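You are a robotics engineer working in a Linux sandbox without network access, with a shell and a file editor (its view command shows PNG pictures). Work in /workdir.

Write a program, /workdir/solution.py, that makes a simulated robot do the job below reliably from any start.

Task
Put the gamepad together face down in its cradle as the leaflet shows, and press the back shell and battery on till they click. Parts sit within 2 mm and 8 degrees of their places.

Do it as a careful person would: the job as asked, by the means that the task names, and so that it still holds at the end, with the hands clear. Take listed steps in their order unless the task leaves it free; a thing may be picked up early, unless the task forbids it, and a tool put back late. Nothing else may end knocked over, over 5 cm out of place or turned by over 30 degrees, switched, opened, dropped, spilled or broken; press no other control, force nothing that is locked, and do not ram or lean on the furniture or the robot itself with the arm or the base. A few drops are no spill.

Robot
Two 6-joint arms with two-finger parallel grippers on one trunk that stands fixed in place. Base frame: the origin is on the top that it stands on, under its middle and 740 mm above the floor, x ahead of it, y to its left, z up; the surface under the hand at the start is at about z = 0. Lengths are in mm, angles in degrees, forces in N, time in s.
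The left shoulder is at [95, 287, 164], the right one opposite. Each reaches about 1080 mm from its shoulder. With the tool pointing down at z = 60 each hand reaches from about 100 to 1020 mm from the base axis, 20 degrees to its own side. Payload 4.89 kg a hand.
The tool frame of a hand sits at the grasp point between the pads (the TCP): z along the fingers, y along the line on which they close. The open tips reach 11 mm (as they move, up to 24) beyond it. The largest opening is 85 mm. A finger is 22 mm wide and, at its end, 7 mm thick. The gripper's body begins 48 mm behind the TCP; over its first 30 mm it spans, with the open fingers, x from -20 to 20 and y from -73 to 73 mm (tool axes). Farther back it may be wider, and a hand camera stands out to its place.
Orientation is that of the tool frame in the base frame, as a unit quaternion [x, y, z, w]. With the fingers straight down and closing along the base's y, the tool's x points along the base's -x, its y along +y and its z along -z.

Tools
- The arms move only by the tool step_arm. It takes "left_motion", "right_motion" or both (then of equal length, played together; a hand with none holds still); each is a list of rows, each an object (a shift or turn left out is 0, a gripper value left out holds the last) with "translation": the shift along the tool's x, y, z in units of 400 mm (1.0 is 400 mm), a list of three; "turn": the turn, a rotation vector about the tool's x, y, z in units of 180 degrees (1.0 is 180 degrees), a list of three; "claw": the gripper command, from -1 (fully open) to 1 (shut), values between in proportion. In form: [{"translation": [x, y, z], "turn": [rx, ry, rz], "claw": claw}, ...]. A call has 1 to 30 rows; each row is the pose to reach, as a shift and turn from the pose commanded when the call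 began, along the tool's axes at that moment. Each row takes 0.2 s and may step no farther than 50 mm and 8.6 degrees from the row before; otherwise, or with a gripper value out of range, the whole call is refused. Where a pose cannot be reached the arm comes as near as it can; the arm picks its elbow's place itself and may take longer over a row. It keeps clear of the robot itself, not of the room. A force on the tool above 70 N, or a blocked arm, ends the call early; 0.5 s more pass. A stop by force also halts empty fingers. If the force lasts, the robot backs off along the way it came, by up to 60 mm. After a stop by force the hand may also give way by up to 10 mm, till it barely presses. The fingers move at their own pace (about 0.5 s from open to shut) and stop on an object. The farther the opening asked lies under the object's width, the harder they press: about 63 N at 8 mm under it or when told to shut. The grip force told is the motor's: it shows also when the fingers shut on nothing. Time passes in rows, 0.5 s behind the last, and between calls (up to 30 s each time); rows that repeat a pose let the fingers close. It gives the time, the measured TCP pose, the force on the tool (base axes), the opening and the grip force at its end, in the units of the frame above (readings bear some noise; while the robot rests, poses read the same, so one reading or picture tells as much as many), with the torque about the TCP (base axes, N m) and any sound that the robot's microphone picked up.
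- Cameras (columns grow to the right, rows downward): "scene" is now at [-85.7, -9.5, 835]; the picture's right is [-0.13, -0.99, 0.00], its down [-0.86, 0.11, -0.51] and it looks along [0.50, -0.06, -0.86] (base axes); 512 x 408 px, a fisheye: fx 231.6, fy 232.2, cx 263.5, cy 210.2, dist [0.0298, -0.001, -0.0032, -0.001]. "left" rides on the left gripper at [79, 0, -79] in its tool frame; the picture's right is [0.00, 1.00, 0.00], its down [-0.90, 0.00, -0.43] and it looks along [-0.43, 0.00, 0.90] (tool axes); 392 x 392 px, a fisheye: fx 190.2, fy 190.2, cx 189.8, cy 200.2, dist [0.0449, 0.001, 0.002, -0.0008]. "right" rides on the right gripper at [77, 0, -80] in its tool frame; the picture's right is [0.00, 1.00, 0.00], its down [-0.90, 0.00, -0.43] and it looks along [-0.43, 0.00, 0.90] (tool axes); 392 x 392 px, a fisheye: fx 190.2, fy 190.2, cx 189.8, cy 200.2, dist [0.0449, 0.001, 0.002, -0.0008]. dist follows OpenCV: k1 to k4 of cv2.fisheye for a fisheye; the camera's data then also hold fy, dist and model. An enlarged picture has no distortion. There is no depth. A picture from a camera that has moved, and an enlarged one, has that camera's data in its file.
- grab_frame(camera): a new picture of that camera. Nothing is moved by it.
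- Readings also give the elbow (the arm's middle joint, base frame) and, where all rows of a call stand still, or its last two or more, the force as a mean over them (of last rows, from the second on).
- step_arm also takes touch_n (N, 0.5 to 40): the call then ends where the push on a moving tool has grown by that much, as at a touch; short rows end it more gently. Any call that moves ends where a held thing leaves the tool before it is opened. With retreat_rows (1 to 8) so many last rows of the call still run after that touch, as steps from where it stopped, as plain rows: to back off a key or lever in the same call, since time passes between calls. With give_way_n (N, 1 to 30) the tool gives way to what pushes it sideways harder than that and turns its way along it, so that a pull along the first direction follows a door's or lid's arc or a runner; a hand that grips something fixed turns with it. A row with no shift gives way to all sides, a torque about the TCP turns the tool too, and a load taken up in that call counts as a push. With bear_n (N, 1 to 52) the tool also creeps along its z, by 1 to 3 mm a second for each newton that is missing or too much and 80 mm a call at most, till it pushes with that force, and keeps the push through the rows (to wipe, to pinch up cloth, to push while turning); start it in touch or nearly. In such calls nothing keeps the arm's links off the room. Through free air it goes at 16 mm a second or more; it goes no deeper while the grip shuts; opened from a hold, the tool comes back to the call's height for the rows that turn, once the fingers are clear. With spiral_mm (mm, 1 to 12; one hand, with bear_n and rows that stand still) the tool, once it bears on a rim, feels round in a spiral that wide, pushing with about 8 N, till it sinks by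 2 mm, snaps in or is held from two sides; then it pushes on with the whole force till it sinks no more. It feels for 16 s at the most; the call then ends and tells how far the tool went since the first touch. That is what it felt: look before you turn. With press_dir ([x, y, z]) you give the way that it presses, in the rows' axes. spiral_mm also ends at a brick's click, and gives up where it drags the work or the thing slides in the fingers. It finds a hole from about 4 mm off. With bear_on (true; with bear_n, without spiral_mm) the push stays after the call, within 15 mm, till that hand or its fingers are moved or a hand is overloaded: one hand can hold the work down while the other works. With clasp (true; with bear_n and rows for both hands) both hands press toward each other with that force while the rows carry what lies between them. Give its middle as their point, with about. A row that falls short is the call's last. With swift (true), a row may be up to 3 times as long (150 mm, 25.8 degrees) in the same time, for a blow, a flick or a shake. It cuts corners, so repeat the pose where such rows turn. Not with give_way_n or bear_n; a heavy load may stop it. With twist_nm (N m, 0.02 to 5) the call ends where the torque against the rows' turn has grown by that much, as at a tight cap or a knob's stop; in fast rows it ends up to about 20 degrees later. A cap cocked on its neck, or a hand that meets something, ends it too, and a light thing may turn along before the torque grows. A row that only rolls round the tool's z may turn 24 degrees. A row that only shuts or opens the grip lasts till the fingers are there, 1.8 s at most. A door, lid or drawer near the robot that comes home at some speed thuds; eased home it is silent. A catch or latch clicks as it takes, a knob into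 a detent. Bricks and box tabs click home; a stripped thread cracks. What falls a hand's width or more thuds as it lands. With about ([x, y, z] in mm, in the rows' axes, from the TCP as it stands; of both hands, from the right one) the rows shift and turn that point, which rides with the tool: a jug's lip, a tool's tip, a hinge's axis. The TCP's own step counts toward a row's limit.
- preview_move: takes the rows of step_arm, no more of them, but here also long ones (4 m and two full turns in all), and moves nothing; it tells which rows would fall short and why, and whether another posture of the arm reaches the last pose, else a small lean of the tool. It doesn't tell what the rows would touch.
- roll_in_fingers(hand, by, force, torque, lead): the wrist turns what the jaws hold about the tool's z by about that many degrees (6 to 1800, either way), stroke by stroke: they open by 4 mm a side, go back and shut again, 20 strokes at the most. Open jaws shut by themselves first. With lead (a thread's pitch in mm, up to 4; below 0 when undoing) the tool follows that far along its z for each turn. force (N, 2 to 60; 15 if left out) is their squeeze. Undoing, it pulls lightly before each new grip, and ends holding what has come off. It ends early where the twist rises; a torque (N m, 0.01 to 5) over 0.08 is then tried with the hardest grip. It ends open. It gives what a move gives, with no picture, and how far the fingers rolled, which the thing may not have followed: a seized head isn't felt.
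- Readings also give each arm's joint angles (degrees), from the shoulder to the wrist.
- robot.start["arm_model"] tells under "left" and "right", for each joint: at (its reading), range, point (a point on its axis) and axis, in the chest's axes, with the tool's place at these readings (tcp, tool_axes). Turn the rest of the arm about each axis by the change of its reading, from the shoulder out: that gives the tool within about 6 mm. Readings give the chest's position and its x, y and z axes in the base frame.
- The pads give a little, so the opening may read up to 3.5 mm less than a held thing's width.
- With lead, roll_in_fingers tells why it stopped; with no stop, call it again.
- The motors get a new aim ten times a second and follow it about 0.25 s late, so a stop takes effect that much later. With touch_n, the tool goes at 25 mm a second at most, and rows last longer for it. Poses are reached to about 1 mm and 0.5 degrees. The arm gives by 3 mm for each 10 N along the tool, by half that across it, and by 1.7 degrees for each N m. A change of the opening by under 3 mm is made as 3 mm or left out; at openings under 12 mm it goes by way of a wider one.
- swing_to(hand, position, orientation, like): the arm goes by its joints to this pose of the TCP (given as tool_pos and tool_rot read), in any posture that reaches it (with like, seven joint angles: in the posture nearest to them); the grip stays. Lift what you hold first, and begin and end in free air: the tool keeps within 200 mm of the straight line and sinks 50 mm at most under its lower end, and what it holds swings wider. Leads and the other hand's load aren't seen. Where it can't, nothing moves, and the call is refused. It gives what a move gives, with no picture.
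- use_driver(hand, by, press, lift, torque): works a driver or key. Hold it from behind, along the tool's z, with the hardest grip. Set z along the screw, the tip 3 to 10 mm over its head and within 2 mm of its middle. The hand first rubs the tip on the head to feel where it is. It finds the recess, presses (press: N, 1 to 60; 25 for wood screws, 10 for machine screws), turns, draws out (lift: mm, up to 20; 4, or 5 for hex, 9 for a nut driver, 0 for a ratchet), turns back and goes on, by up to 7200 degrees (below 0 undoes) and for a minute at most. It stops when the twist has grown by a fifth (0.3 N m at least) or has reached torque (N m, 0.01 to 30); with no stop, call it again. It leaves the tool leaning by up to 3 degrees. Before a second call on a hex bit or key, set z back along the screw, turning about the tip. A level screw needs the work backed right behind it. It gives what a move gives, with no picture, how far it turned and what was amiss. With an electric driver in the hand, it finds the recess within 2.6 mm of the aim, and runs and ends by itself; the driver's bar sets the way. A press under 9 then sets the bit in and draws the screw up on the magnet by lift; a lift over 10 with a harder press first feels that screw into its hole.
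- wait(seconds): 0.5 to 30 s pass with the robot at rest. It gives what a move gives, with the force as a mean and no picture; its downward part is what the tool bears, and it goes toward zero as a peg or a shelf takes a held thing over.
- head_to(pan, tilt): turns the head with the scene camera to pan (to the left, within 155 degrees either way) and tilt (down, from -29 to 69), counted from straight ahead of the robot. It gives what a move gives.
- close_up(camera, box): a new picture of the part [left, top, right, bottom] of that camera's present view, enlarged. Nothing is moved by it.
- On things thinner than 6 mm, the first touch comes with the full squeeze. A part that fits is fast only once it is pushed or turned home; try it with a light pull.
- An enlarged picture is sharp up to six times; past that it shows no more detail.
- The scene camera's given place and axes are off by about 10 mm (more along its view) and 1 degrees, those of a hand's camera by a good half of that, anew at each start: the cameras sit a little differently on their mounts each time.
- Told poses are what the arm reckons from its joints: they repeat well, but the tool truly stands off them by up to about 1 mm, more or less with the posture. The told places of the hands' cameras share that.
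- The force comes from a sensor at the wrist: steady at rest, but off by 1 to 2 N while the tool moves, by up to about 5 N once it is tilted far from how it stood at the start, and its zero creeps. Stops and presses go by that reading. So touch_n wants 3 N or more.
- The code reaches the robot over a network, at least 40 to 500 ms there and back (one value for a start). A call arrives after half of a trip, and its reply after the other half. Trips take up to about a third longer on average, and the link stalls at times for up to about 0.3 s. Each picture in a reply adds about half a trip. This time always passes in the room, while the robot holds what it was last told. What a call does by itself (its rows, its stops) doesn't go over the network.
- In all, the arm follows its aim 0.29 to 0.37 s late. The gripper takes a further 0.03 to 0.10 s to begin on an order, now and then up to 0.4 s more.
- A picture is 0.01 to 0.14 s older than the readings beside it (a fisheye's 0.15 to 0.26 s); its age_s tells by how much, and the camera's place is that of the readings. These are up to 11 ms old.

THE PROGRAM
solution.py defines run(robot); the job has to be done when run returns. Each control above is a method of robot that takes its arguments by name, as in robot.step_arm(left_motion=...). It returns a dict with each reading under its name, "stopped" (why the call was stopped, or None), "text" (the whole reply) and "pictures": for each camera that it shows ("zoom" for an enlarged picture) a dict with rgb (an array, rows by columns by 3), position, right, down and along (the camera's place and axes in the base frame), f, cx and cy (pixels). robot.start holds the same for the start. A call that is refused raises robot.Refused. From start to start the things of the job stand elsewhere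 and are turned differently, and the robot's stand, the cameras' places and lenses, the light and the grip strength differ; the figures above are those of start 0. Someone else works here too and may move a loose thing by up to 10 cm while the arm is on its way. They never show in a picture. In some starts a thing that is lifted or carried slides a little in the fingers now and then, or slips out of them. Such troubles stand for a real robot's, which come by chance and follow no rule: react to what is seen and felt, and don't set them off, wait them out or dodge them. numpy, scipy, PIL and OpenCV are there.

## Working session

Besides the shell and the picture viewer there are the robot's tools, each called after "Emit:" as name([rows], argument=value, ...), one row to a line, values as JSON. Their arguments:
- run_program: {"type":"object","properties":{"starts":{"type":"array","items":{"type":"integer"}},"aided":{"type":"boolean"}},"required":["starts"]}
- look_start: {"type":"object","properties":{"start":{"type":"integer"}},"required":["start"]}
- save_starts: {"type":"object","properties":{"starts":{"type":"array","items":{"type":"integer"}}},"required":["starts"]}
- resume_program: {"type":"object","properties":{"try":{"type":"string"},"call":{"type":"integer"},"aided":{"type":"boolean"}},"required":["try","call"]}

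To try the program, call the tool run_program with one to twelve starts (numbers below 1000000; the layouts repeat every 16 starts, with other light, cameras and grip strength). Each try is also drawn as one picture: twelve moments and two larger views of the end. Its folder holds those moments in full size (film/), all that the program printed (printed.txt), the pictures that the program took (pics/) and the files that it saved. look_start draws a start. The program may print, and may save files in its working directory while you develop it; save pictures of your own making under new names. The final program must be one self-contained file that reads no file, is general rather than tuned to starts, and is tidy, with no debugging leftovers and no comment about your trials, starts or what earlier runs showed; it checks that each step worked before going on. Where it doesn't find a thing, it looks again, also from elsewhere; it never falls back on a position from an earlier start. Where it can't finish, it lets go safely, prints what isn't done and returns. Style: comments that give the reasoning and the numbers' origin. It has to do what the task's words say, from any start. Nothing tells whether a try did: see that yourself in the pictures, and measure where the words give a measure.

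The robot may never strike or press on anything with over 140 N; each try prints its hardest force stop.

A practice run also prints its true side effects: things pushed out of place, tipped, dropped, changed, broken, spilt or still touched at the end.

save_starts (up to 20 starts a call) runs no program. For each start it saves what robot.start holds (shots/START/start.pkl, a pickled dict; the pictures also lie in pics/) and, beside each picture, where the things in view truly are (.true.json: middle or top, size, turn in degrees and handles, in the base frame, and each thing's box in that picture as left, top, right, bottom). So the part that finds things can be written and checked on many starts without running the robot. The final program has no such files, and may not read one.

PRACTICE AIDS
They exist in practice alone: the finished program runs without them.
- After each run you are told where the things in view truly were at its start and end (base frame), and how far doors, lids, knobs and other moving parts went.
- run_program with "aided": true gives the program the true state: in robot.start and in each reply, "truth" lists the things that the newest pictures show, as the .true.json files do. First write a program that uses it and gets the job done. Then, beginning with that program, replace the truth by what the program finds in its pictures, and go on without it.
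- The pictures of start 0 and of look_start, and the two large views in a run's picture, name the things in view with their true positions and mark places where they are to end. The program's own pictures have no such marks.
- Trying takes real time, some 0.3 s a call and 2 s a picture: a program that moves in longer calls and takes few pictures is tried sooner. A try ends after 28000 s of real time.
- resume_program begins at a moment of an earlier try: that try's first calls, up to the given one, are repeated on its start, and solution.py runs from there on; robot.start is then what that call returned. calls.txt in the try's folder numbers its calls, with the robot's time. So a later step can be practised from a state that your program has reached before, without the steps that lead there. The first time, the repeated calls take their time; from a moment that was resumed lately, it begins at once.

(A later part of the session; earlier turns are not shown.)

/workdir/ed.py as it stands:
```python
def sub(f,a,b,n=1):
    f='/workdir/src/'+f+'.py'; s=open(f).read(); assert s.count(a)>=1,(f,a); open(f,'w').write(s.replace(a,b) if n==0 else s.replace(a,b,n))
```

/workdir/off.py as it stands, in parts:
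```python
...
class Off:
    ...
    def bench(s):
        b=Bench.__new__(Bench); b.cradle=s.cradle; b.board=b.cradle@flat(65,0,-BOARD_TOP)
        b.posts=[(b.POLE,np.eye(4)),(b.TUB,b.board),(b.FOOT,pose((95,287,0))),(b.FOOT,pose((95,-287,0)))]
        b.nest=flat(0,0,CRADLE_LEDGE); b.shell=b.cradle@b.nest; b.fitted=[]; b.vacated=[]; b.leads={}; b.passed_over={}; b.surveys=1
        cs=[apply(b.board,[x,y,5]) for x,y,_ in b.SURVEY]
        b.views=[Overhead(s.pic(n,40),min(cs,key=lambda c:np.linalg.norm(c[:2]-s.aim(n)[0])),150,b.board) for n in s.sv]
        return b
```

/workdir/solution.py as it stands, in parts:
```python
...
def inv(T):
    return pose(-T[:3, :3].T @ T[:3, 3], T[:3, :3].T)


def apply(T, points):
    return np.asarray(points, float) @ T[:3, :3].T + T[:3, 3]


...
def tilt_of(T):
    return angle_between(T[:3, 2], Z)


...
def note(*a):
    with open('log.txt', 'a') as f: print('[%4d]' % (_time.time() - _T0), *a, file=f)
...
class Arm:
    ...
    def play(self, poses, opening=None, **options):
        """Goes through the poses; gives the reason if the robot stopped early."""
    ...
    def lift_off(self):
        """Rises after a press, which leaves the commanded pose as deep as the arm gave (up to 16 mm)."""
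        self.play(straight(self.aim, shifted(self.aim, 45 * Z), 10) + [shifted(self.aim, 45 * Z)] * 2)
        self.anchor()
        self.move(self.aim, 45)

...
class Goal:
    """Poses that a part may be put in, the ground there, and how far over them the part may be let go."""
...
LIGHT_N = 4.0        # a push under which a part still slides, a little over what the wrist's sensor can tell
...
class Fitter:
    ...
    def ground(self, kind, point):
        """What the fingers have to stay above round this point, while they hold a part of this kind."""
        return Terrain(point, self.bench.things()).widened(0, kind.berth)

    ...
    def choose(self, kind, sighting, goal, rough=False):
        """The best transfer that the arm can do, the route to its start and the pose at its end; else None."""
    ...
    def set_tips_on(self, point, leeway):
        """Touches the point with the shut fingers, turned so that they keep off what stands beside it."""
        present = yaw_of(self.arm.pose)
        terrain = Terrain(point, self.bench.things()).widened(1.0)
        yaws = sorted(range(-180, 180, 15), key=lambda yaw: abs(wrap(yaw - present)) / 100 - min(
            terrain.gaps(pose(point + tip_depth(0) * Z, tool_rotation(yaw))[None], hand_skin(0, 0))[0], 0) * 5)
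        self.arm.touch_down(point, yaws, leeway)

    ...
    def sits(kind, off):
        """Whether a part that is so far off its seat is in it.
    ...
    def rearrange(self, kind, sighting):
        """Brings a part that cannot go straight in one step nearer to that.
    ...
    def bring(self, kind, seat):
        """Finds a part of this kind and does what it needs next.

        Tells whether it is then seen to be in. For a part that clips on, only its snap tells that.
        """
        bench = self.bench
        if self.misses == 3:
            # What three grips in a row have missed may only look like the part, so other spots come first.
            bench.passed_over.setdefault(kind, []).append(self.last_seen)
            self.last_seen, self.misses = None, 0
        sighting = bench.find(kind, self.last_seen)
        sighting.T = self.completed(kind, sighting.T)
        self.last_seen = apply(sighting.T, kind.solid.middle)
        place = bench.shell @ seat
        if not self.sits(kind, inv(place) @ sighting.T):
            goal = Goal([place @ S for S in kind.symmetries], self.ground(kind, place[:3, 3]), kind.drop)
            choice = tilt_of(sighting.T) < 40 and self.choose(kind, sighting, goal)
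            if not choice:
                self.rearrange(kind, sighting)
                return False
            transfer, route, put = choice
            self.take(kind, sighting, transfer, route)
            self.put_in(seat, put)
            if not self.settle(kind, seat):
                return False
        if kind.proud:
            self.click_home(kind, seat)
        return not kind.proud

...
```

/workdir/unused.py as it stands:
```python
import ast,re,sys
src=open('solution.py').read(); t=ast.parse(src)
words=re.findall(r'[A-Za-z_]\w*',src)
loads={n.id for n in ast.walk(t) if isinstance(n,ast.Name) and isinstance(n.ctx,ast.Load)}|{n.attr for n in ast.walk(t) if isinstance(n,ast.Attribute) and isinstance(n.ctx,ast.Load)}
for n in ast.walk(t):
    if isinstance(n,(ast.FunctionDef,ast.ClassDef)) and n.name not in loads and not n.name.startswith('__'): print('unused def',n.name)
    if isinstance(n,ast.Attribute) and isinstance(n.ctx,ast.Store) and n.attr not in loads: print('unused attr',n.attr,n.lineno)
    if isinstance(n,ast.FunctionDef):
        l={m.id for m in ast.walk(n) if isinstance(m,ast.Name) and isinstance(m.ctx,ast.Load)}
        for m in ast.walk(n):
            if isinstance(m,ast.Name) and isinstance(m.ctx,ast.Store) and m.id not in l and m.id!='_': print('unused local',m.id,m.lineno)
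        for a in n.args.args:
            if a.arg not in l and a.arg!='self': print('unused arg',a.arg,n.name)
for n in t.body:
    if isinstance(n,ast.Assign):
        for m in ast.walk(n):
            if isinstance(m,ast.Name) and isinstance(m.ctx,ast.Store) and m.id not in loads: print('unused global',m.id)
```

```bash
cd /workdir && grep -n "def settle" -A75 src/g_work* && cat final.sh
```

```text
359:    def settle(self, kind, seat):
360-        """Tells whether the part just let go sits in its seat, after up to two light pushes where it has stuck."""
361-        for attempt in range(3):
362-            off = self.see_in_seat(kind, seat)
363-            if off is None:
364-                return False
365-            if self.sits(kind, off):
366-                return True
367-            if attempt < 2:
368-                rise = max(apply(off, kind.top)[2] - kind.top[2], 0)
369-                self.set_tips_on(apply(self.bench.shell @ seat, kind.top) + Z * rise / 2, rise / 2 + 3)
370-                self.arm.play([self.arm.aim] * 4, bear_n=LIGHT_N + 2)
371-                note('nudge', self.arm.force)
372-                self.arm.lift_off()
373-        return False
374-
375-    def strays(self, steps):
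376-        """Those of these parts that lie open to view, and from neither of two sides are seen in their seats."""
377-        arm, bench = self.arm, self.bench
378-        terrain = Terrain(bench.shell[:3, 3], bench.gamepad())
379-        tops = [apply(bench.shell @ seat, kind.top) for kind, seat in steps]
380-        doubted = [step for step, top in zip(steps, tops) if step[0] is not FACE and terrain.at(top) < top[2] + 1]
381-        middle, corners, looks = apply(bench.shell, FACE.solid.middle), FACE.solid.corners, 0
382-        for side in (180, 0, 270, 90):
383-            if doubted and looks < 2 and arm.look_from(middle, middle + 215 * bearing(side, 22)):
384-                halves = [arm.zoom(apply(bench.shell, corners[corners[:, 1] * sign > -20]), 5) for sign in (1, -1)]
385-                keep('strays', self, halves, doubted)
386-                self.see_gamepad(halves)
387-                offs = [self.off_seat([halves[int(seat[1, 3] < 0)]], kind, seat) for kind, seat in doubted]
388-                doubted = [step for step, off in zip(doubted, offs) if off is None or not self.sits(step[0], off)]
389-                looks += 1
390-                note('STRAYS', [kind.name for kind, _ in doubted])
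391-        return doubted if looks else []
392-
393-    def click_home(self, kind, seat):
394-        """Presses the part on with the shut finger tips, harder and harder till it is heard to snap in."""
395-        arm, snaps = self.arm, self.rig.snaps
396-        self.set_tips_on(apply(self.bench.shell @ seat, kind.top) + Z * kind.proud / 2, kind.proud / 2 + 3)
397-        # Push fits take with up to 45 N, and 52 N is the most that the arm can bear on with.
398-        # Where that fails, a stir within the part's play under a light push takes it off the edge on which it jams.
399-        for push in (13, 26, 39, 52, LIGHT_N, 13, 26, 39, 52):
400-            if self.rig.snaps == snaps:
401-                stir = [shifted(arm.aim, 1.5 * bearing(azimuth, 90)) for azimuth in range(0, 361, 30)]
402-                arm.play(([arm.aim] * 4 + stir) * (push == LIGHT_N) + [arm.aim] * 4, bear_n=push)
403-                note('press', float(push), arm.pose[:3, 3] - apply(self.bench.shell @ seat, kind.top) - tip_depth(0) * Z, arm.force)
404-        arm.lift_off()
405-
406-    # Parts that lie on their side, and mishaps
407-
408-    def open_ground(self, kind, attitudes, drop):
409-        """Goals on free places of the kit board, for the part in one of these attitudes, at best the first."""
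410-        bench = self.bench
411-        for spot in bench.free_spots(kind):
412-            poses, costs = [], []
413-            for R, yaw in itertools.product(attitudes, range(0, 360, 30)):
414-                poses.append(lying_at(kind.solid, rot(Z, yaw) @ R, spot, spot[2]))
415-                # A part on its side is next taken from where its top points, so that had best be toward the arm.
416-                away = (rot(Z, yaw) @ R @ Z) @ unit((spot - self.arm.chain.base) * [1, 1, 0])
417-                costs.append(0.15 * abs(tilt_of(R) - tilt_of(attitudes[0])) + 2 * away * (tilt_of(R) > 30))
418-            terrain = self.ground(kind, spot).raised(bench.loose_things())
419-            on_something = terrain.widened(3.0).gaps(np.array(poses), kind.solid.points) < -4
420-            yield Goal(poses, terrain, drop, costs + 20 * on_something)
421-
422-    def rearrange(self, kind, sighting):
423-        """Brings a part that cannot go straight in one step nearer to that.
424-
425-        It is set down in the open: upright if one grip allows it, else on its side, else as it lies.
426-        Where its proper faces are out of reach, any grip has to do; where there is none, it is dragged out.
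427-        """
428-        stages = [(rolled(0, 10), False), ([sighting.T[:3, :3]], False)]
429-        if kind.small and kind is not PAD:
430-            stages.append(([sighting.T[:3, :3]], True))
431-        if tilt_of(sighting.T) > 105:
432-            # A pad cannot rest on its side: turned past upright, it topples onto its back.
433-            stages.insert(1, (rolled(60, 65, 70, 75, 80) if kind is PAD else rolled(80, 90, 70, 100, 110), False))
434-        for attitudes, rough in stages:
#!/bin/bash
# final.sh: solution.py without the debugging lines
cd /workdir; export LC_ALL=C
cat $(ls src/[a-z]*_*.py | grep -v aa_debug) | grep -v '^ *\(note\|keep\)(\|#D$' > solution.py
python3 -m py_compile solution.py; grep -n "note(\|keep(\|_tb\|shown(" solution.py
```

```bash
cd /workdir && sed -n 1,360p src/g_work.py
```

```text
# ---------------------------------------------------------------------------
# Taking parts and putting them in
# ---------------------------------------------------------------------------

CLEAR_Z = 58.0       # 7 mm over the back shell on the gamepad, and over the tub and the pole's foot
CARRY_Z = 100.0      # TCP height at which any held part is above that
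LIGHT_N = 4.0        # a push under which a part still slides, a little over what the wrist's sensor can tell
RIM_TILT = 150.0     # degrees times a part's radius: the turn that moves its rim by 2.6 mm
# Shifts and turns at which a part is tried in its hole, with a new look before each round.
# The tightest holes leave 0.3 mm a side, which is 1.5 degrees at the cross key's arms.
SEARCHES = [[(0, 0, 0), (0.6, 0, 0), (-0.6, 0, 0), (0, 0.6, 0), (0, -0.6, 0)],
            [(0, 0, 0), (0, 0, 1.5), (0, 0, -1.5), (0.6, 0.6, 0), (-0.6, -0.6, 0), (-0.6, 0.6, 0), (0.6, -0.6, 0)],
            [(x, y, 0) for x, y in circle(0, 0, 1.3)[::4]]]


class Held:
    """A part between the fingers, with its pose in the tool's frame and the pose in which it lay."""

    def __init__(self, kind, T, width, origin):
        self.kind, self.T, self.width, self.origin = kind, T, width, origin


class Fitter:
    """Takes the parts with the right arm and puts them in."""

    def __init__(self, rig):
        self.rig, self.arm = rig, rig.right
        self.bench = Bench(rig)
        self.held = None
        self.start_afresh()

    def start_afresh(self, last_seen=None):
        """Forgets what has been tried on the last part."""
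        self.last_seen, self.left_at = last_seen, None    # the part's middle, and its pose when it was let go
        self.shunned = []                                 # the tool's poses in grips that failed
        self.misses, self.drags = 0, 0

    def ground(self, kind, point):
        """What the fingers have to stay above round this point, while they hold a part of this kind."""
        return Terrain(point, self.bench.things()).widened(0, kind.berth)

    # Taking

    def choose(self, kind, sighting, goal, rough=False):
        """The best transfer that the arm can do, the route to its start and the pose at its end; else None."""
        arm, refused = self.arm, []
        terrain = Terrain(sighting.T[:3, 3], self.bench.things())
        keep('choose', self, kind, sighting, goal.poses, arm.pose, arm.joints)
        for transfer in transfers(kind, sighting, terrain, goal, arm.pose, rough):
            take = transfer.take
            # A grip within one step of the search from one that failed would fail as well.
            if any(turn_between(take, T) < 14 and distance(take, T) < 25 for T in refused + self.shunned):
                continue
            put = next((T for T in transfer.puts[:12] if arm.can_stand(T)), None)
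            if put is None:
                continue
            route = arm.can_stand(take) and arm.plan(take @ pose(-STANDOFF * Z), [take, shifted(take, 40 * Z)],
                                                     transfer.grasp.width + PICK_GAPE, HOVER_Z)
            if route:
                note('chose', rough, 'cost %.1f w %d lean %.0f/%.0f yaw %.0f/%.0f refused %d' % (transfer.cost, transfer.grasp.width, leans(take[None])[0], leans(put[None])[0], yaw_of(take), yaw_of(put), len(refused)), apply(inv(take) @ sighting.T, kind.solid.middle).round(1))
                return transfer, route, put
            refused.append(take)
            if len(refused) > 60:
                break
        return None

    def look_again(self, kind, sighting):
        """The part's pose as the hand sees it just before it goes in.

        The arm's own error changes with its posture, and someone may have moved the part meanwhile.
        """
        T, bench = sighting.T, self.bench
        pictures, others = [self.arm.zoom(apply(T, kind.solid.corners), 10)], bench.kit()
        ways = doubt(1.5, 2.0)
        # One picture does not tell a part's height, but the ground under it does.
        if bench.hovering(kind, T) is not None:
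            if tilt_of(T) < 1:
                ways = doubt(3.0, (0, 0, 4.0 * (kind is not CROSS)))
            ways[2] = 0
        rough = search_pose(pictures, kind.solid, [T], grid_of(5, 0.7), 1.0, others, kind.colours)[0]
        starts = [rough.T, T] + [slid(pictures, kind.solid, T, others)] * (not kind.small)
        fit = max((judged(pictures, kind, refit(pictures, kind.solid, start, ways, others)) for start in starts),
                  key=lambda fit: fit.score)
        note('again', (fit.T[:3, 3] - sighting.T[:3, 3]).round(2), 'turn %.1f tilt %.1f support %.2f share %.2f in %.2f' % (turn_between(fit.T, T), tilt_of(fit.T), fit.support, fit.share, fit.inside))
        keep('again', bench, pictures, kind, sighting.T, fit.T)
        # Glare may wash the colour out of a single picture.
        if fit.share < (0.6 * GOOD_SHARE if fit.inside > 0.25 else GOOD_SHARE):
            raise Failed('the %s is no longer where it was seen' % kind.name)
        return fit.T

    def take(self, kind, sighting, transfer, route):
        """Goes to the part, looks once more, comes down round it by touch, grips it and lifts it."""
        arm, width = self.arm, transfer.grasp.width
        # A grip that fails is not tried again at this place.
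        self.shunned.append(transfer.take)
        self.misses += 1
        arm.go(route, width + PICK_GAPE)
        arm.anchor()
        T = self.look_again(kind, sighting)
        take = T @ inv(sighting.T) @ transfer.take
        above = take @ pose(Z * (apply(inv(take) @ T, kind.solid.corners)[:, 2].min() - tip_depth(width) - 3))
        if kind is PAD and transfer.room < 0.8:
            # A pad that lies flat offers so little that the tips have to graze the ground: each miss takes them deeper.
            take = shifted(take, -Z * 0.5 * min(self.misses - 1, 2))
        rows = straight(arm.aim, above, 4) + straight(above, take, 1.5)
        arm.play(rows + rows[-1:] * 2, touch_n=TOUCH_N + 1)
        # The arm itself may stay a millimetre short.
        off = (inv(take) @ arm.pose)[:3, 3]
        note('down', off.round(2), '%.2f' % turn_between(take, arm.pose), arm.force, self.rig.reading['stopped'])
        if off[2] < -1.2:
            raise Failed('the fingers met something beside the %s' % kind.name)
        # In a rough grip the part turns narrower as it is squeezed, so the fingers follow it.
        for further in (0, 3, 6, 9) if transfer.grasp.rough else (0,):
            arm.play([arm.aim] * 2, max(width - kind.squeeze - further, 0))
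            if arm.read('grip_force') > 8:
                break
        # The fingers bring the part to their middle.
        seen = inv(arm.pose) @ T
        self.held = Held(kind, shifted(seen, Y * (inv(transfer.grasp.T) - seen)[1, 3]), width, T)
        note('closed', arm.opening, arm.read('grip_force'), arm.force)
        self.check_hold()
        self.shunned.pop()
        self.misses = 0
        clear = shifted(arm.aim, 12 * Z)
        arm.follow(straight(arm.aim, clear, 4) + straight(clear, shifted(clear, 28 * Z), 14))
        self.check_hold()

    def holding(self):
        # Fingers that have reached their opening with nothing between them read next to no force.
        return self.arm.read('grip_force') > 1.2 and 2 < self.arm.opening < self.held.width + 2

    def check_hold(self):
        if not self.holding():
            note('hold', self.arm.opening, self.arm.read('grip_force'))
            raise Failed('the %s is not held as meant' % self.held.kind.name)

    def carry(self, end):
        """Carries the part low, so that it does not fall far if it slips."""
        held = self.held
        points = np.vstack([apply(held.T, held.kind.solid.corners), hand_skin(held.width, held.width)])
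        hanging = max(-(points @ T[2, :3]).min() for T in (self.arm.pose, end))
        self.arm.travel(end, height=min(CLEAR_Z + hanging, CARRY_Z))
        self.check_hold()
        self.arm.anchor()

    # Putting in

    def see_held(self, pictures, height_known=False):
        """Measures how the part sits in the fingers, and gives its pose.

        One camera hardly tells a shift along the fingers from one toward itself, so the first is
        taken to be as at the grip, unless the picture shows that the part has slid.
        """
        held, tool = self.held, self.arm.pose
        expected = tool @ held.T
        middle, ways = held.kind.solid.middle, doubt((1.0, 0.5, 0.2), (1.0, 2.0, 1.0), tool[:3, :3])
        starts = [expected] + [slid(pictures, held.kind.solid, expected)] * (not held.kind.small)
        fit = max((refit(pictures, held.kind.solid, T, ways) for T in starts), key=lambda fit: fit.support)
        astray = fit.support < FAIR_SUPPORT or np.linalg.norm(apply(fit.T, middle) - apply(expected, middle)) > 1.0
        if astray and not height_known:
            # Between the pads it can only slide along them and turn about their line of closing.
            guesses = [tool @ turned(held.T, apply(held.T, middle), pitch * Y) for pitch in range(-24, 25, 6)]
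            slides = np.array([[x, 0, z] for x in (-2, 0, 2) for z in range(-2, 9)]) @ tool[:3, :3].T
            ways = doubt((1.0, 0.5, 3.0), (1.0, 6.0, 1.0), tool[:3, :3])
            found = search_pose(pictures, held.kind.solid, guesses, slides, 1.0)
            starts += [rough.T for rough in found[:2]]
            fit = max((refit(pictures, held.kind.solid, T, ways) for T in starts), key=lambda fit: fit.support)
        note('held', (tool[:3, :3].T @ (apply(fit.T, middle) - apply(expected, middle))).round(2), (tool[:3, :3].T @ rotvec(fit.T[:3, :3] @ expected[:3, :3].T)).round(1), 'support %.2f share %.2f' % (fit.support, fit.share))
        if fit.support < CHANCE_SUPPORT:
            raise Failed('the %s does not show between the fingers' % held.kind.name)
        held.T = inv(tool) @ fit.T
        return fit.T

    def see_arms(self):
        """Measures how the held cross key is turned: on the table its arms lay in the shadow of its disc."""
        arm, solid = self.arm, CROSS.solid
        picture = arm.zoom(apply(arm.pose @ self.held.T, solid.corners), 6)
        keep('arms', self, picture, arm.pose)
        T, turns = self.see_held([picture]), np.arange(-45, 45, 0.5)
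        scores = np.zeros(len(turns))
        for k, tried in enumerate(T @ flat(0, 0, 0, turn) for turn in turns):
            edges = Edges(picture, solid, tried, keep=solid.points[:, 2] < 7.5)
            if len(edges) >= 3:
                edges.match(tried, 0.5)
                # Edges that lie beside the arms count against this turn.
                scores[k] = edges.weights @ (np.exp(-(edges.misses(tried) / 0.35) ** 2) - 0.3)
        turn = turns[np.argmax(scores + np.roll(scores, 1) + np.roll(scores, -1))]
        note('arms', turn, [(float(turns[k]), round(float(scores[k]), 1)) for k in np.argsort(-scores)[:8]])
        self.held.T = self.held.T @ flat(0, 0, 0, turn)

    def see_gamepad(self, pictures, hiding=()):
        """Measures where the gamepad is for the arm in its present posture.

        The cradle stands fast and always shows, so it tells the arm's error here. The shell that
        lies on top then only adds its play in the cradle, which is half a millimetre.
        """
        bench, hiding = self.bench, list(hiding)
        cradle = refit(pictures, CRADLE, bench.cradle, doubt(0.7, 0.25), bench.gamepad() + hiding)
        if cradle.support < CHANCE_SUPPORT:
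            raise Failed('the cradle does not show')
        bench.shell = cradle.T @ bench.nest
        fit = cradle  #D
        for solid, T in [(solid, T) for solid, T in bench.gamepad() if solid in (FACE.solid, BACK.solid)][-1:]:
            others = [thing for thing in bench.gamepad() if thing[0] is not solid] + hiding + [(CRADLE, cradle.T)]
            play = doubt((0.4, 0.4, 0.2), (0.05, 0.05, 0.3))
            fit = fit_pose(pictures, solid, T, play, (1.0, 0.7, 0.5, 0.4), others, likely=True)
            if fit.support > 0.3:
                bench.shell = fit.T @ inv(T) @ bench.shell
                nest = inv(cradle.T) @ bench.shell
                bench.nest = flat(*np.clip(nest[:2, 3], -0.8, 0.8), bench.nest[2, 3], heading(nest[:3, 0]))
        note('gamepad', (cradle.T[:3, 3] - bench.cradle[:3, 3]).round(2), (inv(cradle.T) @ bench.shell)[:3, 3].round(2), '%.2f' % heading(bench.nest[:3, 0]), 'support %.2f %.2f' % (cradle.support, fit.support))

    def see_both(self, seat, height_known=False):
        """Pictures of the held part over its seat; gives the tool's pose that seats it."""
        arm, kind = self.arm, self.held.kind
        corners = np.vstack([apply(T, kind.solid.corners) for T in (arm.pose @ self.held.T, self.bench.shell @ seat)])
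        pictures = [arm.zoom(apply(self.bench.shell, FACE.solid.corners), 12), arm.zoom(corners, 8)]
        keep('both', self, pictures, seat, arm.pose)
        part = self.see_held(pictures[1:], height_known)
        self.see_gamepad(pictures, [(kind.solid, part)])
        return kind.nearest(self.bench.shell @ seat, part) @ inv(self.held.T)

    def lower(self, seated, start, end, touch=TOUCH_N):
        """Goes to start (mm over the seat) and feels its way down to end. Gives the height that it reached."""
        arm, solid = self.arm, self.held.kind.solid
        begin, foot = shifted(seated, Z * start), apply(self.held.T, solid.middle * [1, 1, 0])
        if arm.aim[2, 3] > begin[2, 3] + 3:
            arm.play(straight(arm.aim, shifted(begin, Z * (arm.aim[2, 3] - begin[2, 3]))))
        # The lean may lift the part's rim by 0.6 mm.
        arm.poise(begin, foot, min(2.0, 35 / solid.radius))
        note('begin', (apply(arm.pose, foot) - apply(begin, foot)).round(2), rotvec(arm.pose[:3, :3] @ begin[:3, :3].T).round(2), arm.force)
        rest = arm.force  #D
        finish = shifted(arm.aim, Z * (seated[2, 3] + end - arm.aim[2, 3]))
        arm.play(straight(arm.aim, finish, CREEP_MM) + [finish] * 2, touch_n=touch)
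        note('lower to %.1f:' % end, (apply(arm.pose, foot) - apply(seated, foot)).round(2), (arm.force - rest).round(1), (self.rig.reading['stopped'] or 'None')[:60])
        self.check_hold()
        return arm.pose[2, 3] - seated[2, 3]

    def feel_in(self, seated, search):
        """Lowers the part toward its seat; where it meets a rim, it lifts and tries at the next shift and turn.

        Gives how far over its seat the part is when its hole guides it; else None.
        """
        arm, kind = self.arm, self.held.kind
        lift = self.release_height(seated)
        guided = max(lift + 1.0, min(kind.drop, kind.entry - 2))
        start, touch = max(kind.entry, lift) + 2.5, TOUCH_N
        for x, y, turn in search:
            tried = nudged(seated, apply(seated @ self.held.T, kind.solid.middle), np.r_[x, y, 0, 0, 0, turn])
            # Where the fingers have room, the part is put right down on its seat.
            height = self.lower(tried, start, lift if lift > 0.3 else -1.0, touch)
            if height <= guided:
                return height - lift
            # A little more force lets the slope at a hole's mouth take the part in.
            start, touch = height + 2, TOUCH_N + 2
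            arm.move(shifted(arm.aim, 2 * Z))
        return None

    def release_height(self, seated):
        """How far over its seat the part has to be let go for the fingers to have room."""
        terrain = self.ground(self.held.kind, seated[:3, 3])
        for margin in (0.5, 0.0):
            lift = lifts(terrain.widened(margin), seated[None], self.held.width)[0]
            if lift < self.held.kind.drop + 1 - 2 * margin:
                return lift
        raise Failed('as the %s sits in the fingers, they have no room at its seat' % self.held.kind.name)

    def put_in(self, seat, put):
        """Carries the held part over its seat, feels it in and lets go."""
        arm, kind = self.arm, self.held.kind
        # From this height the camera sees the seat under the part.
        hover = max(24.0, kind.entry + 20) + (0 if kind.small else 10)
        if kind is CROSS:
            self.see_arms()
        seated = kind.nearest(self.bench.shell @ seat, put @ self.held.T) @ inv(self.held.T)
        self.carry(shifted(seated, max(hover, self.release_height(seated)) * Z))
        taken = self.held.T
        seated = self.see_both(seat)
        # Making up for more would lean the hand into the room that the grip was chosen for.
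        if turn_between(taken, self.held.T) > 14:
            raise Failed('the %s has slid too far in the fingers' % kind.name)
        for search in SEARCHES:
            spare = self.feel_in(seated, search)
            if spare is not None:
                if spare < -0.6:
                    arm.move(shifted(arm.aim, -spare * Z))
                self.let_go(RELEASE_GAPE, 30 * Z)
                return
            arm.move(shifted(seated, hover * Z), step=8)
            arm.anchor()
            seated = self.see_both(seat, True)
        raise Failed('the %s does not go in' % kind.name)

    def let_go(self, gape, away):
        """Opens the fingers so much wider than the part and draws them off, slowly at first."""
        arm = self.arm
        arm.play([arm.aim] * 2, self.held.width + gape)
        self.left_at = arm.pose @ self.held.T
        self.last_seen = apply(self.left_at, self.held.kind.solid.middle)
        self.held = None
        clear = shifted(arm.aim, away * 0.4)
        arm.follow(straight(arm.aim, clear, 4) + straight(clear, shifted(arm.aim, away), 10))

    # Checking and pressing home

    def see_in_seat(self, kind, seat):
        """Looks at the part that was just put in, and tells how it is off its seat."""
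        arm, bench, solid = self.arm, self.bench, kind.solid
        corners = apply(bench.shell @ seat, solid.corners)
        pictures = [arm.zoom(apply(bench.shell, FACE.solid.corners), 12), arm.zoom(corners, 12)]
        keep('seat', self, pictures, kind, seat)
        if kind not in (FACE, BACK):
            self.see_gamepad(pictures, [(solid, bench.shell @ seat)])
        return self.off_seat(pictures[1:], kind, seat)

    def off_seat(self, pictures, kind, seat):
        """The part's pose in its seat's frame, or None if it does not show there."""
        bench, solid = self.bench, kind.solid
        place = bench.shell @ seat
        others = [(other, T) for other, T in bench.gamepad() if other is not solid] + [(CRADLE, bench.cradle)]
        # In its seat a part is held sideways, so what the picture shows as a shift is mostly height.
        ways = doubt((0.3, 0.3, 2.0), 2.0)
        fit = refit(pictures, solid, place, ways, others)
        # One that has stuck on the way stands 2 to 10 mm higher, maybe with one side up.
        tilts = [np.zeros(3)] + [bearing(azimuth, 90) * RIM_TILT / solid.radius for azimuth in range(0, 360, 60)]
        guesses = [turned(shifted(place, 5 * Z), apply(place, solid.middle), tilt) for tilt in tilts]
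        rough = search_pose(pictures, solid, guesses, grid_of(1, 1, range(-3, 6)), 1.0, others)
        raised = max((refit(pictures, solid, guess.T, 2 * ways, others) for guess in rough[:2]),
                     key=lambda fit: fit.support)
        if raised.support > fit.support + 0.05:
            fit = raised
        off = inv(place) @ fit.T
        note('CHECK', kind.name, off[:3, 3].round(2), rotvec(off[:3, :3]).round(1), 'support %.2f share %.2f' % (fit.support, fit.share), 'raised %.2f' % raised.support)
        return off if fit.support > FAIR_SUPPORT else None

    def set_tips_on(self, point, leeway):
        """Touches the point with the shut fingers, turned so that they keep off what stands beside it."""
        present = yaw_of(self.arm.pose)
        terrain = Terrain(point, self.bench.things()).widened(1.0)
        yaws = sorted(range(-180, 180, 15), key=lambda yaw: abs(wrap(yaw - present)) / 100 - min(
            terrain.gaps(pose(point + tip_depth(0) * Z, tool_rotation(yaw))[None], hand_skin(0, 0))[0], 0) * 5)
        self.arm.touch_down(point, yaws, leeway)

    @staticmethod
    def sits(kind, off):
        """Whether a part that is so far off its seat is in it.

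        The job allows 2 mm and 8 degrees, of which some is left for the error of looking.
        A part cannot lie under its seat, so that side only tells a wrong fit.
        """
        shift = apply(off, kind.solid.middle) - kind.solid.middle
        # The cross key's turn does not show, but it only gets down to its seat when turned right.
        turn = tilt_of(off) if kind is CROSS else turn_between(kind.nearest(off, np.eye(4)), np.eye(4))
        return (np.linalg.norm(shift[:2]) < 1.4 and -2.5 < shift[2] < 1.3 + kind.proud
                and turn < min(6.0, RIM_TILT / kind.solid.radius))

    def settle(self, kind, seat):
        """Tells whether the part just let go sits in its seat, after up to two light pushes where it has stuck."""
```

```bash
cd /workdir && sed -n 430,517p src/g_work.py; cat src/z_run.py; diff -r src src_098
```

```text
            stages.append(([sighting.T[:3, :3]], True))
        if tilt_of(sighting.T) > 105:
            # A pad cannot rest on its side: turned past upright, it topples onto its back.
            stages.insert(1, (rolled(60, 65, 70, 75, 80) if kind is PAD else rolled(80, 90, 70, 100, 110), False))
        for attitudes, rough in stages:
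            # A pad that is to topple may fall a little farther, which lets the hand lean more.
            drop = 11.0 if kind is PAD and 30 < tilt_of(attitudes[0]) < 90 else 3.5 + kind.berth
            for goal in self.open_ground(kind, attitudes, drop):
                choice = self.choose(kind, sighting, goal, rough)
                if choice:
                    transfer, route, put = choice
                    self.take(kind, sighting, transfer, route)
                    self.set_down(put)
                    return
        self.drag(kind, sighting)

    def drag(self, kind, sighting):
        """Moves the part under the shut finger tips, whose rubber holds it better than the table does."""
        arm, middle = self.arm, apply(sighting.T, kind.solid.middle)
        move = roomier(kind, sighting, Terrain(middle, self.bench.things()))
        self.drags += 1
        if move is None or self.drags > 2:
            # Any stir may leave it lying better; steps of the golden angle never go the same way twice.
            move = np.r_[10 * bearing(heading(OPEN_PLACE - middle) + 137 * (self.drags - 1), 90), 0, 0, 0]
        heights = apply(sighting.T, kind.solid.corners)[:, 2]
        # A part that is no higher than the board is touched on its outer side.
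        aside = unit(move[:3]) * 4 * (heights.max() < self.bench.cradle[2, 3] + 1.5)
        self.set_tips_on(np.r_[middle[:2], heights.max()] + aside, 4 + np.ptp(heights) / 2)
        note('drag', move)
        arm.play([arm.aim] * 2 + dragged(arm.aim, middle, move), bear_n=LIGHT_N, touch_n=3 * LIGHT_N)
        arm.lift_off()
        self.last_seen = middle + move[:3]

    def set_down(self, put, stand=0.0):
        """Lowers the held part onto the kit board or a stand so high, till it touches or the hand nearly does."""
        arm, kind = self.arm, self.held.kind
        self.carry(shifted(put, 25 * Z))
        # The part is sought to 3 mm under where it should touch, except a pad, which has to touch nothing.
        lowest = min(apply(arm.aim @ self.held.T, kind.solid.corners)[:, 2].min() - stand + 3 - 3 * kind.berth,
                     apply(arm.aim, hand_skin(self.held.width, self.held.width))[:, 2].min() - 0.5 - kind.berth)
        self.lower(shifted(arm.aim, Z * (self.bench.cradle[2, 3] - lowest)), 9.0, 0.0)
        arm.move(shifted(arm.aim, 0.7 * Z))
        self.let_go(PICK_GAPE, -25 * arm.pose[:3, 2] + 15 * Z)

    def free_hand(self):
        """After a mishap: lifts the hand clear, and sets down whatever it still holds."""
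        arm, held = self.arm, self.held
        if held:
            self.last_seen = apply(arm.pose @ held.T, held.kind.solid.middle)
            if not self.holding():
                arm.play([arm.aim] * 2, max(held.width, arm.opening) + RELEASE_GAPE)
                self.held = None
                ground = Terrain(self.last_seen, self.bench.things()).at(self.last_seen)
                self.last_seen[2] = ground + held.kind.solid.middle[2]
        arm.play(straight(arm.aim, lifted(arm.aim, CARRY_Z), 10))
        if self.held:
            for goal, stand in self.resting_places(held):
                for _, put in goal.options(Grasp(inv(held.T), held.width)):
                    if arm.can_stand(put) and arm.plan(shifted(put, 25 * Z), [put], height=CARRY_Z):
                        return self.set_down(put, stand)
            raise Failed('there is no place to set the %s down' % held.kind.name)

    def resting_places(self, held):
        """Goals for a part that has to leave the hand, with their heights over the kit board.

        The best is the stand from which it came, where the fingers have room round it. In the end,
        a part that sits too deep in the fingers may have to fall a few millimetres.
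        """
        kind, origin = held.kind, held.origin
        if kind.stand and tilt_of(origin) < 5 and abs(origin[2, 3] - self.bench.cradle[2, 3] - kind.stand) < 2.5:
            yield Goal([origin], self.ground(kind, origin[:3, 3]), 3.5 + kind.berth), kind.stand
        for drop in (3.5 + kind.berth, 12.0):
            yield from ((goal, 0.0) for goal in self.open_ground(kind, rolled(0), drop))

    def completed(self, kind, T):
        """A lying part's pose, with what the pictures do not show of it."""
        left_at = self.left_at
        if kind is KEY:
            # It looks the same upside down. On its side, its top points as it was let go,
            # or else away from the kit board, off which it has toppled.
            top = self.bench.outward(apply(T, kind.solid.middle)) if left_at is None else left_at[:3, 2]
            return max((T, overturned(T, kind.solid.high[2])), key=lambda U: U[:3, 2] @ (Z + top))
        if kind is CROSS and left_at is not None and distance(left_at, T) < 4 and tilt_of(T) < 10:
            # Its arms are hidden under its disc, but they were seen while it was held.
            return pose(T[:3, 3], levelled(left_at)[:3, :3])
        return T

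    def bring(self, kind, seat):


# ---------------------------------------------------------------------------
# The job
# ---------------------------------------------------------------------------

# The leaflet's steps in their order, each part with its seat in the face shell's frame: the seats are
# the shell's holes, rings, slots and pins. The outer button goes first, as it has the least room.
STEPS = [(FACE, flat(0, 0, 0)),
         (BUTTONS['green'], flat(6, 60.5, -2.6)), (BUTTONS['white'], flat(18, 0, -2.6)),
         (BUTTONS['orange'], flat(18.5, 48, -2.6)), (BUTTONS['blue'], flat(6, 35.5, -2.6)),
         (BUTTONS['pink'], flat(-6.5, 48, -2.6)),
         (STRIP, flat(-3, 0, -2.5)), (CROSS, flat(6, -48, -2.6)),
         (MOTOR, flat(-26.3, 52.8, 2.5)), (MOTOR, flat(-26.3, -52.8, 2.5)),
         (KEY, flat(37, 39.75, 2.5)), (KEY, flat(37, -39.75, 2.5)),
         (PAD, flat(6, 48, 10.4)), (PAD, flat(6, -48, 10.4)),
         (CIRCUIT, flat(8, 0, 15)), (BACK, flat(0, 0, 10.2)), (BATTERY, flat(12, 0, 24.4))]


def run(robot):
    """Does the job; where it cannot, it lets go safely and tells what is left."""
    np.set_printoptions(suppress=True, precision=2); note('start')  #D
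    rig, fitter, done = Rig(robot), None, 0
    try:
        # The right arm does all the work, so the left one goes out of its way.
        rig.left.park()
        fitter = Fitter(rig)
        for kind, seat in STEPS:
            # Each of these covers parts that are in, and so is the last chance to put them right.
            if kind in (PAD, CIRCUIT, BACK) and kind is not STEPS[done - 1][0]:
                fitter.refit_strays(STEPS[:done])
            fitter.fit(kind, seat)
            done += 1
        print('The gamepad is put together; the back shell and the battery have clicked.')
    except MISHAPS as trouble:
        note('FAILED', _tb.format_exc())
        print('Stopped: %s. Not done: %s.' % (trouble, ', '.join(kind.name for kind, _ in STEPS[done:])))
    try:
        if fitter:
            fitter.let_go_safely()
        rig.right.withdraw()
    except MISHAPS as trouble:
        print('The hand could not withdraw: %s.' % trouble)
    note('END', rig.reading['t'])
diff -r src/d_arm.py src_098/d_arm.py
154c154
<         self.came_by = []                 # the poses of the last routes, as far back as they join up
---
>         self.came_by = []
245c245
<         back = [lifted(T, min(height, here[2, 3] + 10 * k)) for k, T in enumerate(self.came_by[::-1][:25])]
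---
>         back = [lifted(T, min(height, here[2, 3] + 10 * k)) for k, T in enumerate(self.came_by[::-1])]
327,331d326
<     def trail(self):
<         """The poses by which the hand has come, unless it has done something else since."""
<         joined = any(distance(T, self.pose) < 3 and turn_between(T, self.pose) < 2 for T in self.came_by[-1:])
<         return self.came_by + [self.pose] if joined else [self.pose]
< 
333c328
<         self.came_by = self.trail() + route
---
>         self.came_by = route[-25:]
336,344d330
<     def back_out(self):
<         """Where the hand has got to a place behind the robot's pole from which no way is found, retraces its steps."""
<         trail = self.trail()
<         way = list(itertools.takewhile(lambda T: T[0, 3] < POLE_ROOM and T[2, 3] > HOVER_Z - 2, trail[::-1]))
<         if len(way) > 2 and not self.plan(pose(OPEN_PLACE, tool_rotation(0))):
<             note('BACK OUT', len(way), shown(way[0]), shown(way[-1]))
<             self.came_by = trail[:len(trail) - len(way) + 1]
<             self.follow(way)
< 
443d428
<         self.back_out()
448d432
<         self.back_out()
diff -r src/e_bench.py src_098/e_bench.py
213,215c213
<         fixed = self.kit()[2:] if self.surveys < 2 else self.gamepad()[1:]
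<         # The stands look like the grey parts, but leaving them out would cut up a part that lies on one.
<         fixed += [(STANDS, self.board)] * (not kind.stand)
---
>         fixed = self.kit()[1:] if self.surveys < 2 else [(STANDS, self.board)] + self.gamepad()[1:]
269d266
<         self.arm.back_out()
284,286d280
<         if self.fitted and level_distance(spot, self.shell[:3, 3]) < FACE.solid.high[1]:
<             # A part that has been jolted may stand cocked in its hole, with its foot as low as the shell's underside.
<             levels.append(self.shell[2, 3])
```

```bash
cd /workdir && cat > /tmp/e101.py <<'EOF'
import sys; sys.path.insert(0,'/workdir')
from ed import sub
sub('g_work', """            if attempt < 2:
                rise = max(apply(off, kind.top)[2] - kind.top[2], 0)
                self.set_tips_on(apply(self.bench.shell @ seat, kind.top) + Z * rise / 2, rise / 2 + 3)
                self.arm.play([self.arm.aim] * 4, bear_n=LIGHT_N + 2)
                note('nudge', self.arm.force)
                self.arm.lift_off()
        return False
""", """            if attempt < 2:
                self.push_lightly(kind, seat, off)
        return False

    def push_lightly(self, kind, seat, off):
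        \"\"\"Helps a part down that has stuck so far off its seat.\"\"\"
        rise = max(apply(off, kind.top)[2] - kind.top[2], 0)
        self.set_tips_on(apply(self.bench.shell @ seat, kind.top) + Z * rise / 2, rise / 2 + 3)
        self.arm.play([self.arm.aim] * 4, bear_n=LIGHT_N + 2)
        note('nudge', self.arm.force)
        self.arm.lift_off()
""")
sub('g_work', """        if not self.sits(kind, inv(place) @ sighting.T):
            goal = Goal([place @ S for S in kind.symmetries], self.ground(kind, place[:3, 3]), kind.drop)
            choice = tilt_of(sighting.T) < 40 and self.choose(kind, sighting, goal)
            if not choice:
                self.rearrange(kind, sighting)
                return False
""", """        off = inv(place) @ sighting.T
        if not self.sits(kind, off):
            goal = Goal([place @ S for S in kind.symmetries], self.ground(kind, place[:3, 3]), kind.drop)
            choice = tilt_of(sighting.T) < 40 and self.choose(kind, sighting, goal)
            # A part that stands cocked with its foot in its own hole may only need a push.
            if not choice and tilt_of(off) < 40 and np.linalg.norm(off[:2, 3]) < 4 and not self.pushed:
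                self.pushed = True
                self.push_lightly(kind, seat, off)
                return False
            if not choice:
                self.rearrange(kind, sighting)
                return False
""")
sub('g_work', """        self.misses, self.drags = 0, 0
""", """        self.misses, self.drags, self.pushed = 0, 0, False
""")
EOF
python3 /tmp/e101.py; ./final.sh; awk 'length>120' solution.py; python3 unused.py; wc -l solution.py; grep -n "def touch_down" -A32 solution.py; grep -n "class Kind" -A40 solution.py
```

```text
unused def run
2568 solution.py
1304:    def touch_down(self, point, yaws, leeway):
1305-        """Sets the shut finger tips on a top that is within leeway of the point, in the first yaw that serves."""
1306-        for yaw in yaws:
1307-            on = pose(point + Z * tip_depth(0), tool_rotation(yaw))
1308-            over, under = shifted(on, Z * (leeway + 2)), shifted(on, -Z * leeway)
1309-            route = self.can_stand(over) and self.plan(over, [under, shifted(over, 45 * Z)], 0, HOVER_Z)
1310-            if route:
1311-                self.go(route, 0)
1312-                if not self.play(straight(over, under, CREEP_MM) + [under], touch_n=TOUCH_N):
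1313-                    raise Failed('the fingers found nothing to touch')
1314-                return
1315-        raise Failed('no way for the %s arm' % self.side)
1316-
1317-    def lift_off(self):
1318-        """Rises after a press, which leaves the commanded pose as deep as the arm gave (up to 16 mm)."""
1319-        self.play(straight(self.aim, shifted(self.aim, 45 * Z), 10) + [shifted(self.aim, 45 * Z)] * 2)
1320-        self.anchor()
1321-        self.move(self.aim, 45)
1322-
1323-    def feel_height(self, point, yaws, leeway):
1324-        self.touch_down(point, yaws, leeway)
1325-        height = self.pose[2, 3] - tip_depth(0)
1326-        self.move(shifted(self.aim, 40 * Z), 40)
1327-        return height
1328-
1329-    # The hand's camera
1330-
1331-    def told_camera(self, data):
1332-        axes = Rotation.from_matrix(np.stack([data['right'], data['down'], data['along']], 1)).as_matrix()
1333-        return pose(data['position'], axes)
1334-
1335-    def picture(self, data):
1336-        """The picture with its camera's true pose.
404:class Kind:
405-    """What a part looks like, how it can lie, how it can be gripped and how it goes in.
406-
407-    colours: ranges of hue, saturation and value (against the table's white).
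408-    spins: in how many turns about its z it is the same.
409-    rolls: the turns about its y in which it rests.
410-    depths: how far the finger tips may reach past the top of the faces that they grip.
411-    entry: how far over its seat it first meets its hole, pins or walls.
412-    drop: how far over its seat it may be let go, with those already guiding it.
413-    squeeze: how far under its width the fingers are told to close: the robot gives 20 N at 1 mm and 63 N at 8.
414-    top: the point at which it is pressed; proud: how far over its seat it may rest until it has clicked.
415-    stand: the height of the bars or the post on which it is laid out.
416-    berth: how much more room the fingers keep while they hold it.
417-    """
418-
419-    def __init__(self, name, solid, colours, spins, rolls, pinches, depths, entry, drop, squeeze=3.0,
420-                 top=None, proud=0.0, stand=0.0, berth=0.0):
421-        self.name, self.solid, self.colours, self.spins, self.rolls = name, solid, colours, spins, rolls
422-        self.pinches, self.depths, self.entry, self.drop, self.squeeze = pinches, depths, entry, drop, squeeze
423-        self.top, self.proud = (0, 0, solid.high[2]) if top is None else top, proud
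424-        self.stand, self.berth, self.small = stand, berth, solid.radius < 25
425-        self.symmetries = [flat(0, 0, 0, 360 * k / spins) for k in range(spins)]
426-
427-    def attitudes(self, roll, leaning=False):
428-        """Rotations in which it may lie with that roll: on a flat top, or leaning on something.
429-
430-        The steps between them move its rim by no more than a fit can draw in.
431-        """
432-        yaws = np.arange(0, 360 if roll % 180 else 360 / self.spins, 12 if self.small else 5)
433-        leans = [rot(bearing(azimuth, 90), 20 if self.small else 9) for azimuth in range(0, 360, 60)]
434-        return [lean @ rot(Z, yaw) @ rot(Y, roll) for lean in (leans if leaning else [np.eye(3)]) for yaw in yaws]
435-
436-    def nearest(self, T, like):
437-        """Of the poses that look the same as T, the one that is turned most like the given one."""
438-        if self.spins == ROUND:
439-            return pose(T[:3, 3], turn_onto(like[:3, 2], T[:3, 2]) @ like[:3, :3])
440-        return max((T @ S for S in self.symmetries), key=lambda U: np.trace(U[:3, :3].T @ like[:3, :3]))
441-
442-    def plain(self, T):
443-        """The pose without what a fit cannot tell of a round part: its spin, and a tilt under 5 degrees."""
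444-        if self.spins != ROUND:
```

```bash
cd /workdir && cp solution.py solution_final_101.py && rm -rf src_101 && cp -r src src_101 && head -c 1500 solution.py && df -h /workdir | tail -1
```

```text
"""Puts the gamepad together face down in its cradle, in the order of its leaflet.

The parts leave only tenths of a millimetre in their holes, which is less than the cameras and the
arm are off. So the right hand's camera is first calibrated on the cradle, and each part is then

1. found in a survey of the bench, and made sure of by fitting its shape to close views from three sides,
2. gripped so that the fingers have room both where it lies and at its seat; one that has toppled is
   first set upright,
3. measured in the fingers together with the shell under it, which takes the arm's error out,
4. lowered by touch, and tried a little aside where it meets a rim,
5. looked at in its seat. The back shell and the battery are pressed till they are heard to click.

A part that has been moved, or has slid or slipped in the fingers, is sought and taken again.
"""

import copy
import functools
import itertools
import re

import cv2
import numpy as np
from scipy.optimize import least_squares
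from scipy.spatial.transform import Rotation

# ---------------------------------------------------------------------------
# Geometry. Lengths are in mm, angles in degrees, poses are 4x4 matrices.
# ---------------------------------------------------------------------------

X, Y, Z = np.eye(3)


def unit(v):
    v = np.asarray(v, float)
    return v / (np.linalg.norm(v, axis=-1, keepdims=True) + 1e-12)


def rot(axis, degrees=None):
    """Rotation about an axis, or by a rotation vector in degr/dev/vda        252G  7.7G   74G  10% /
```

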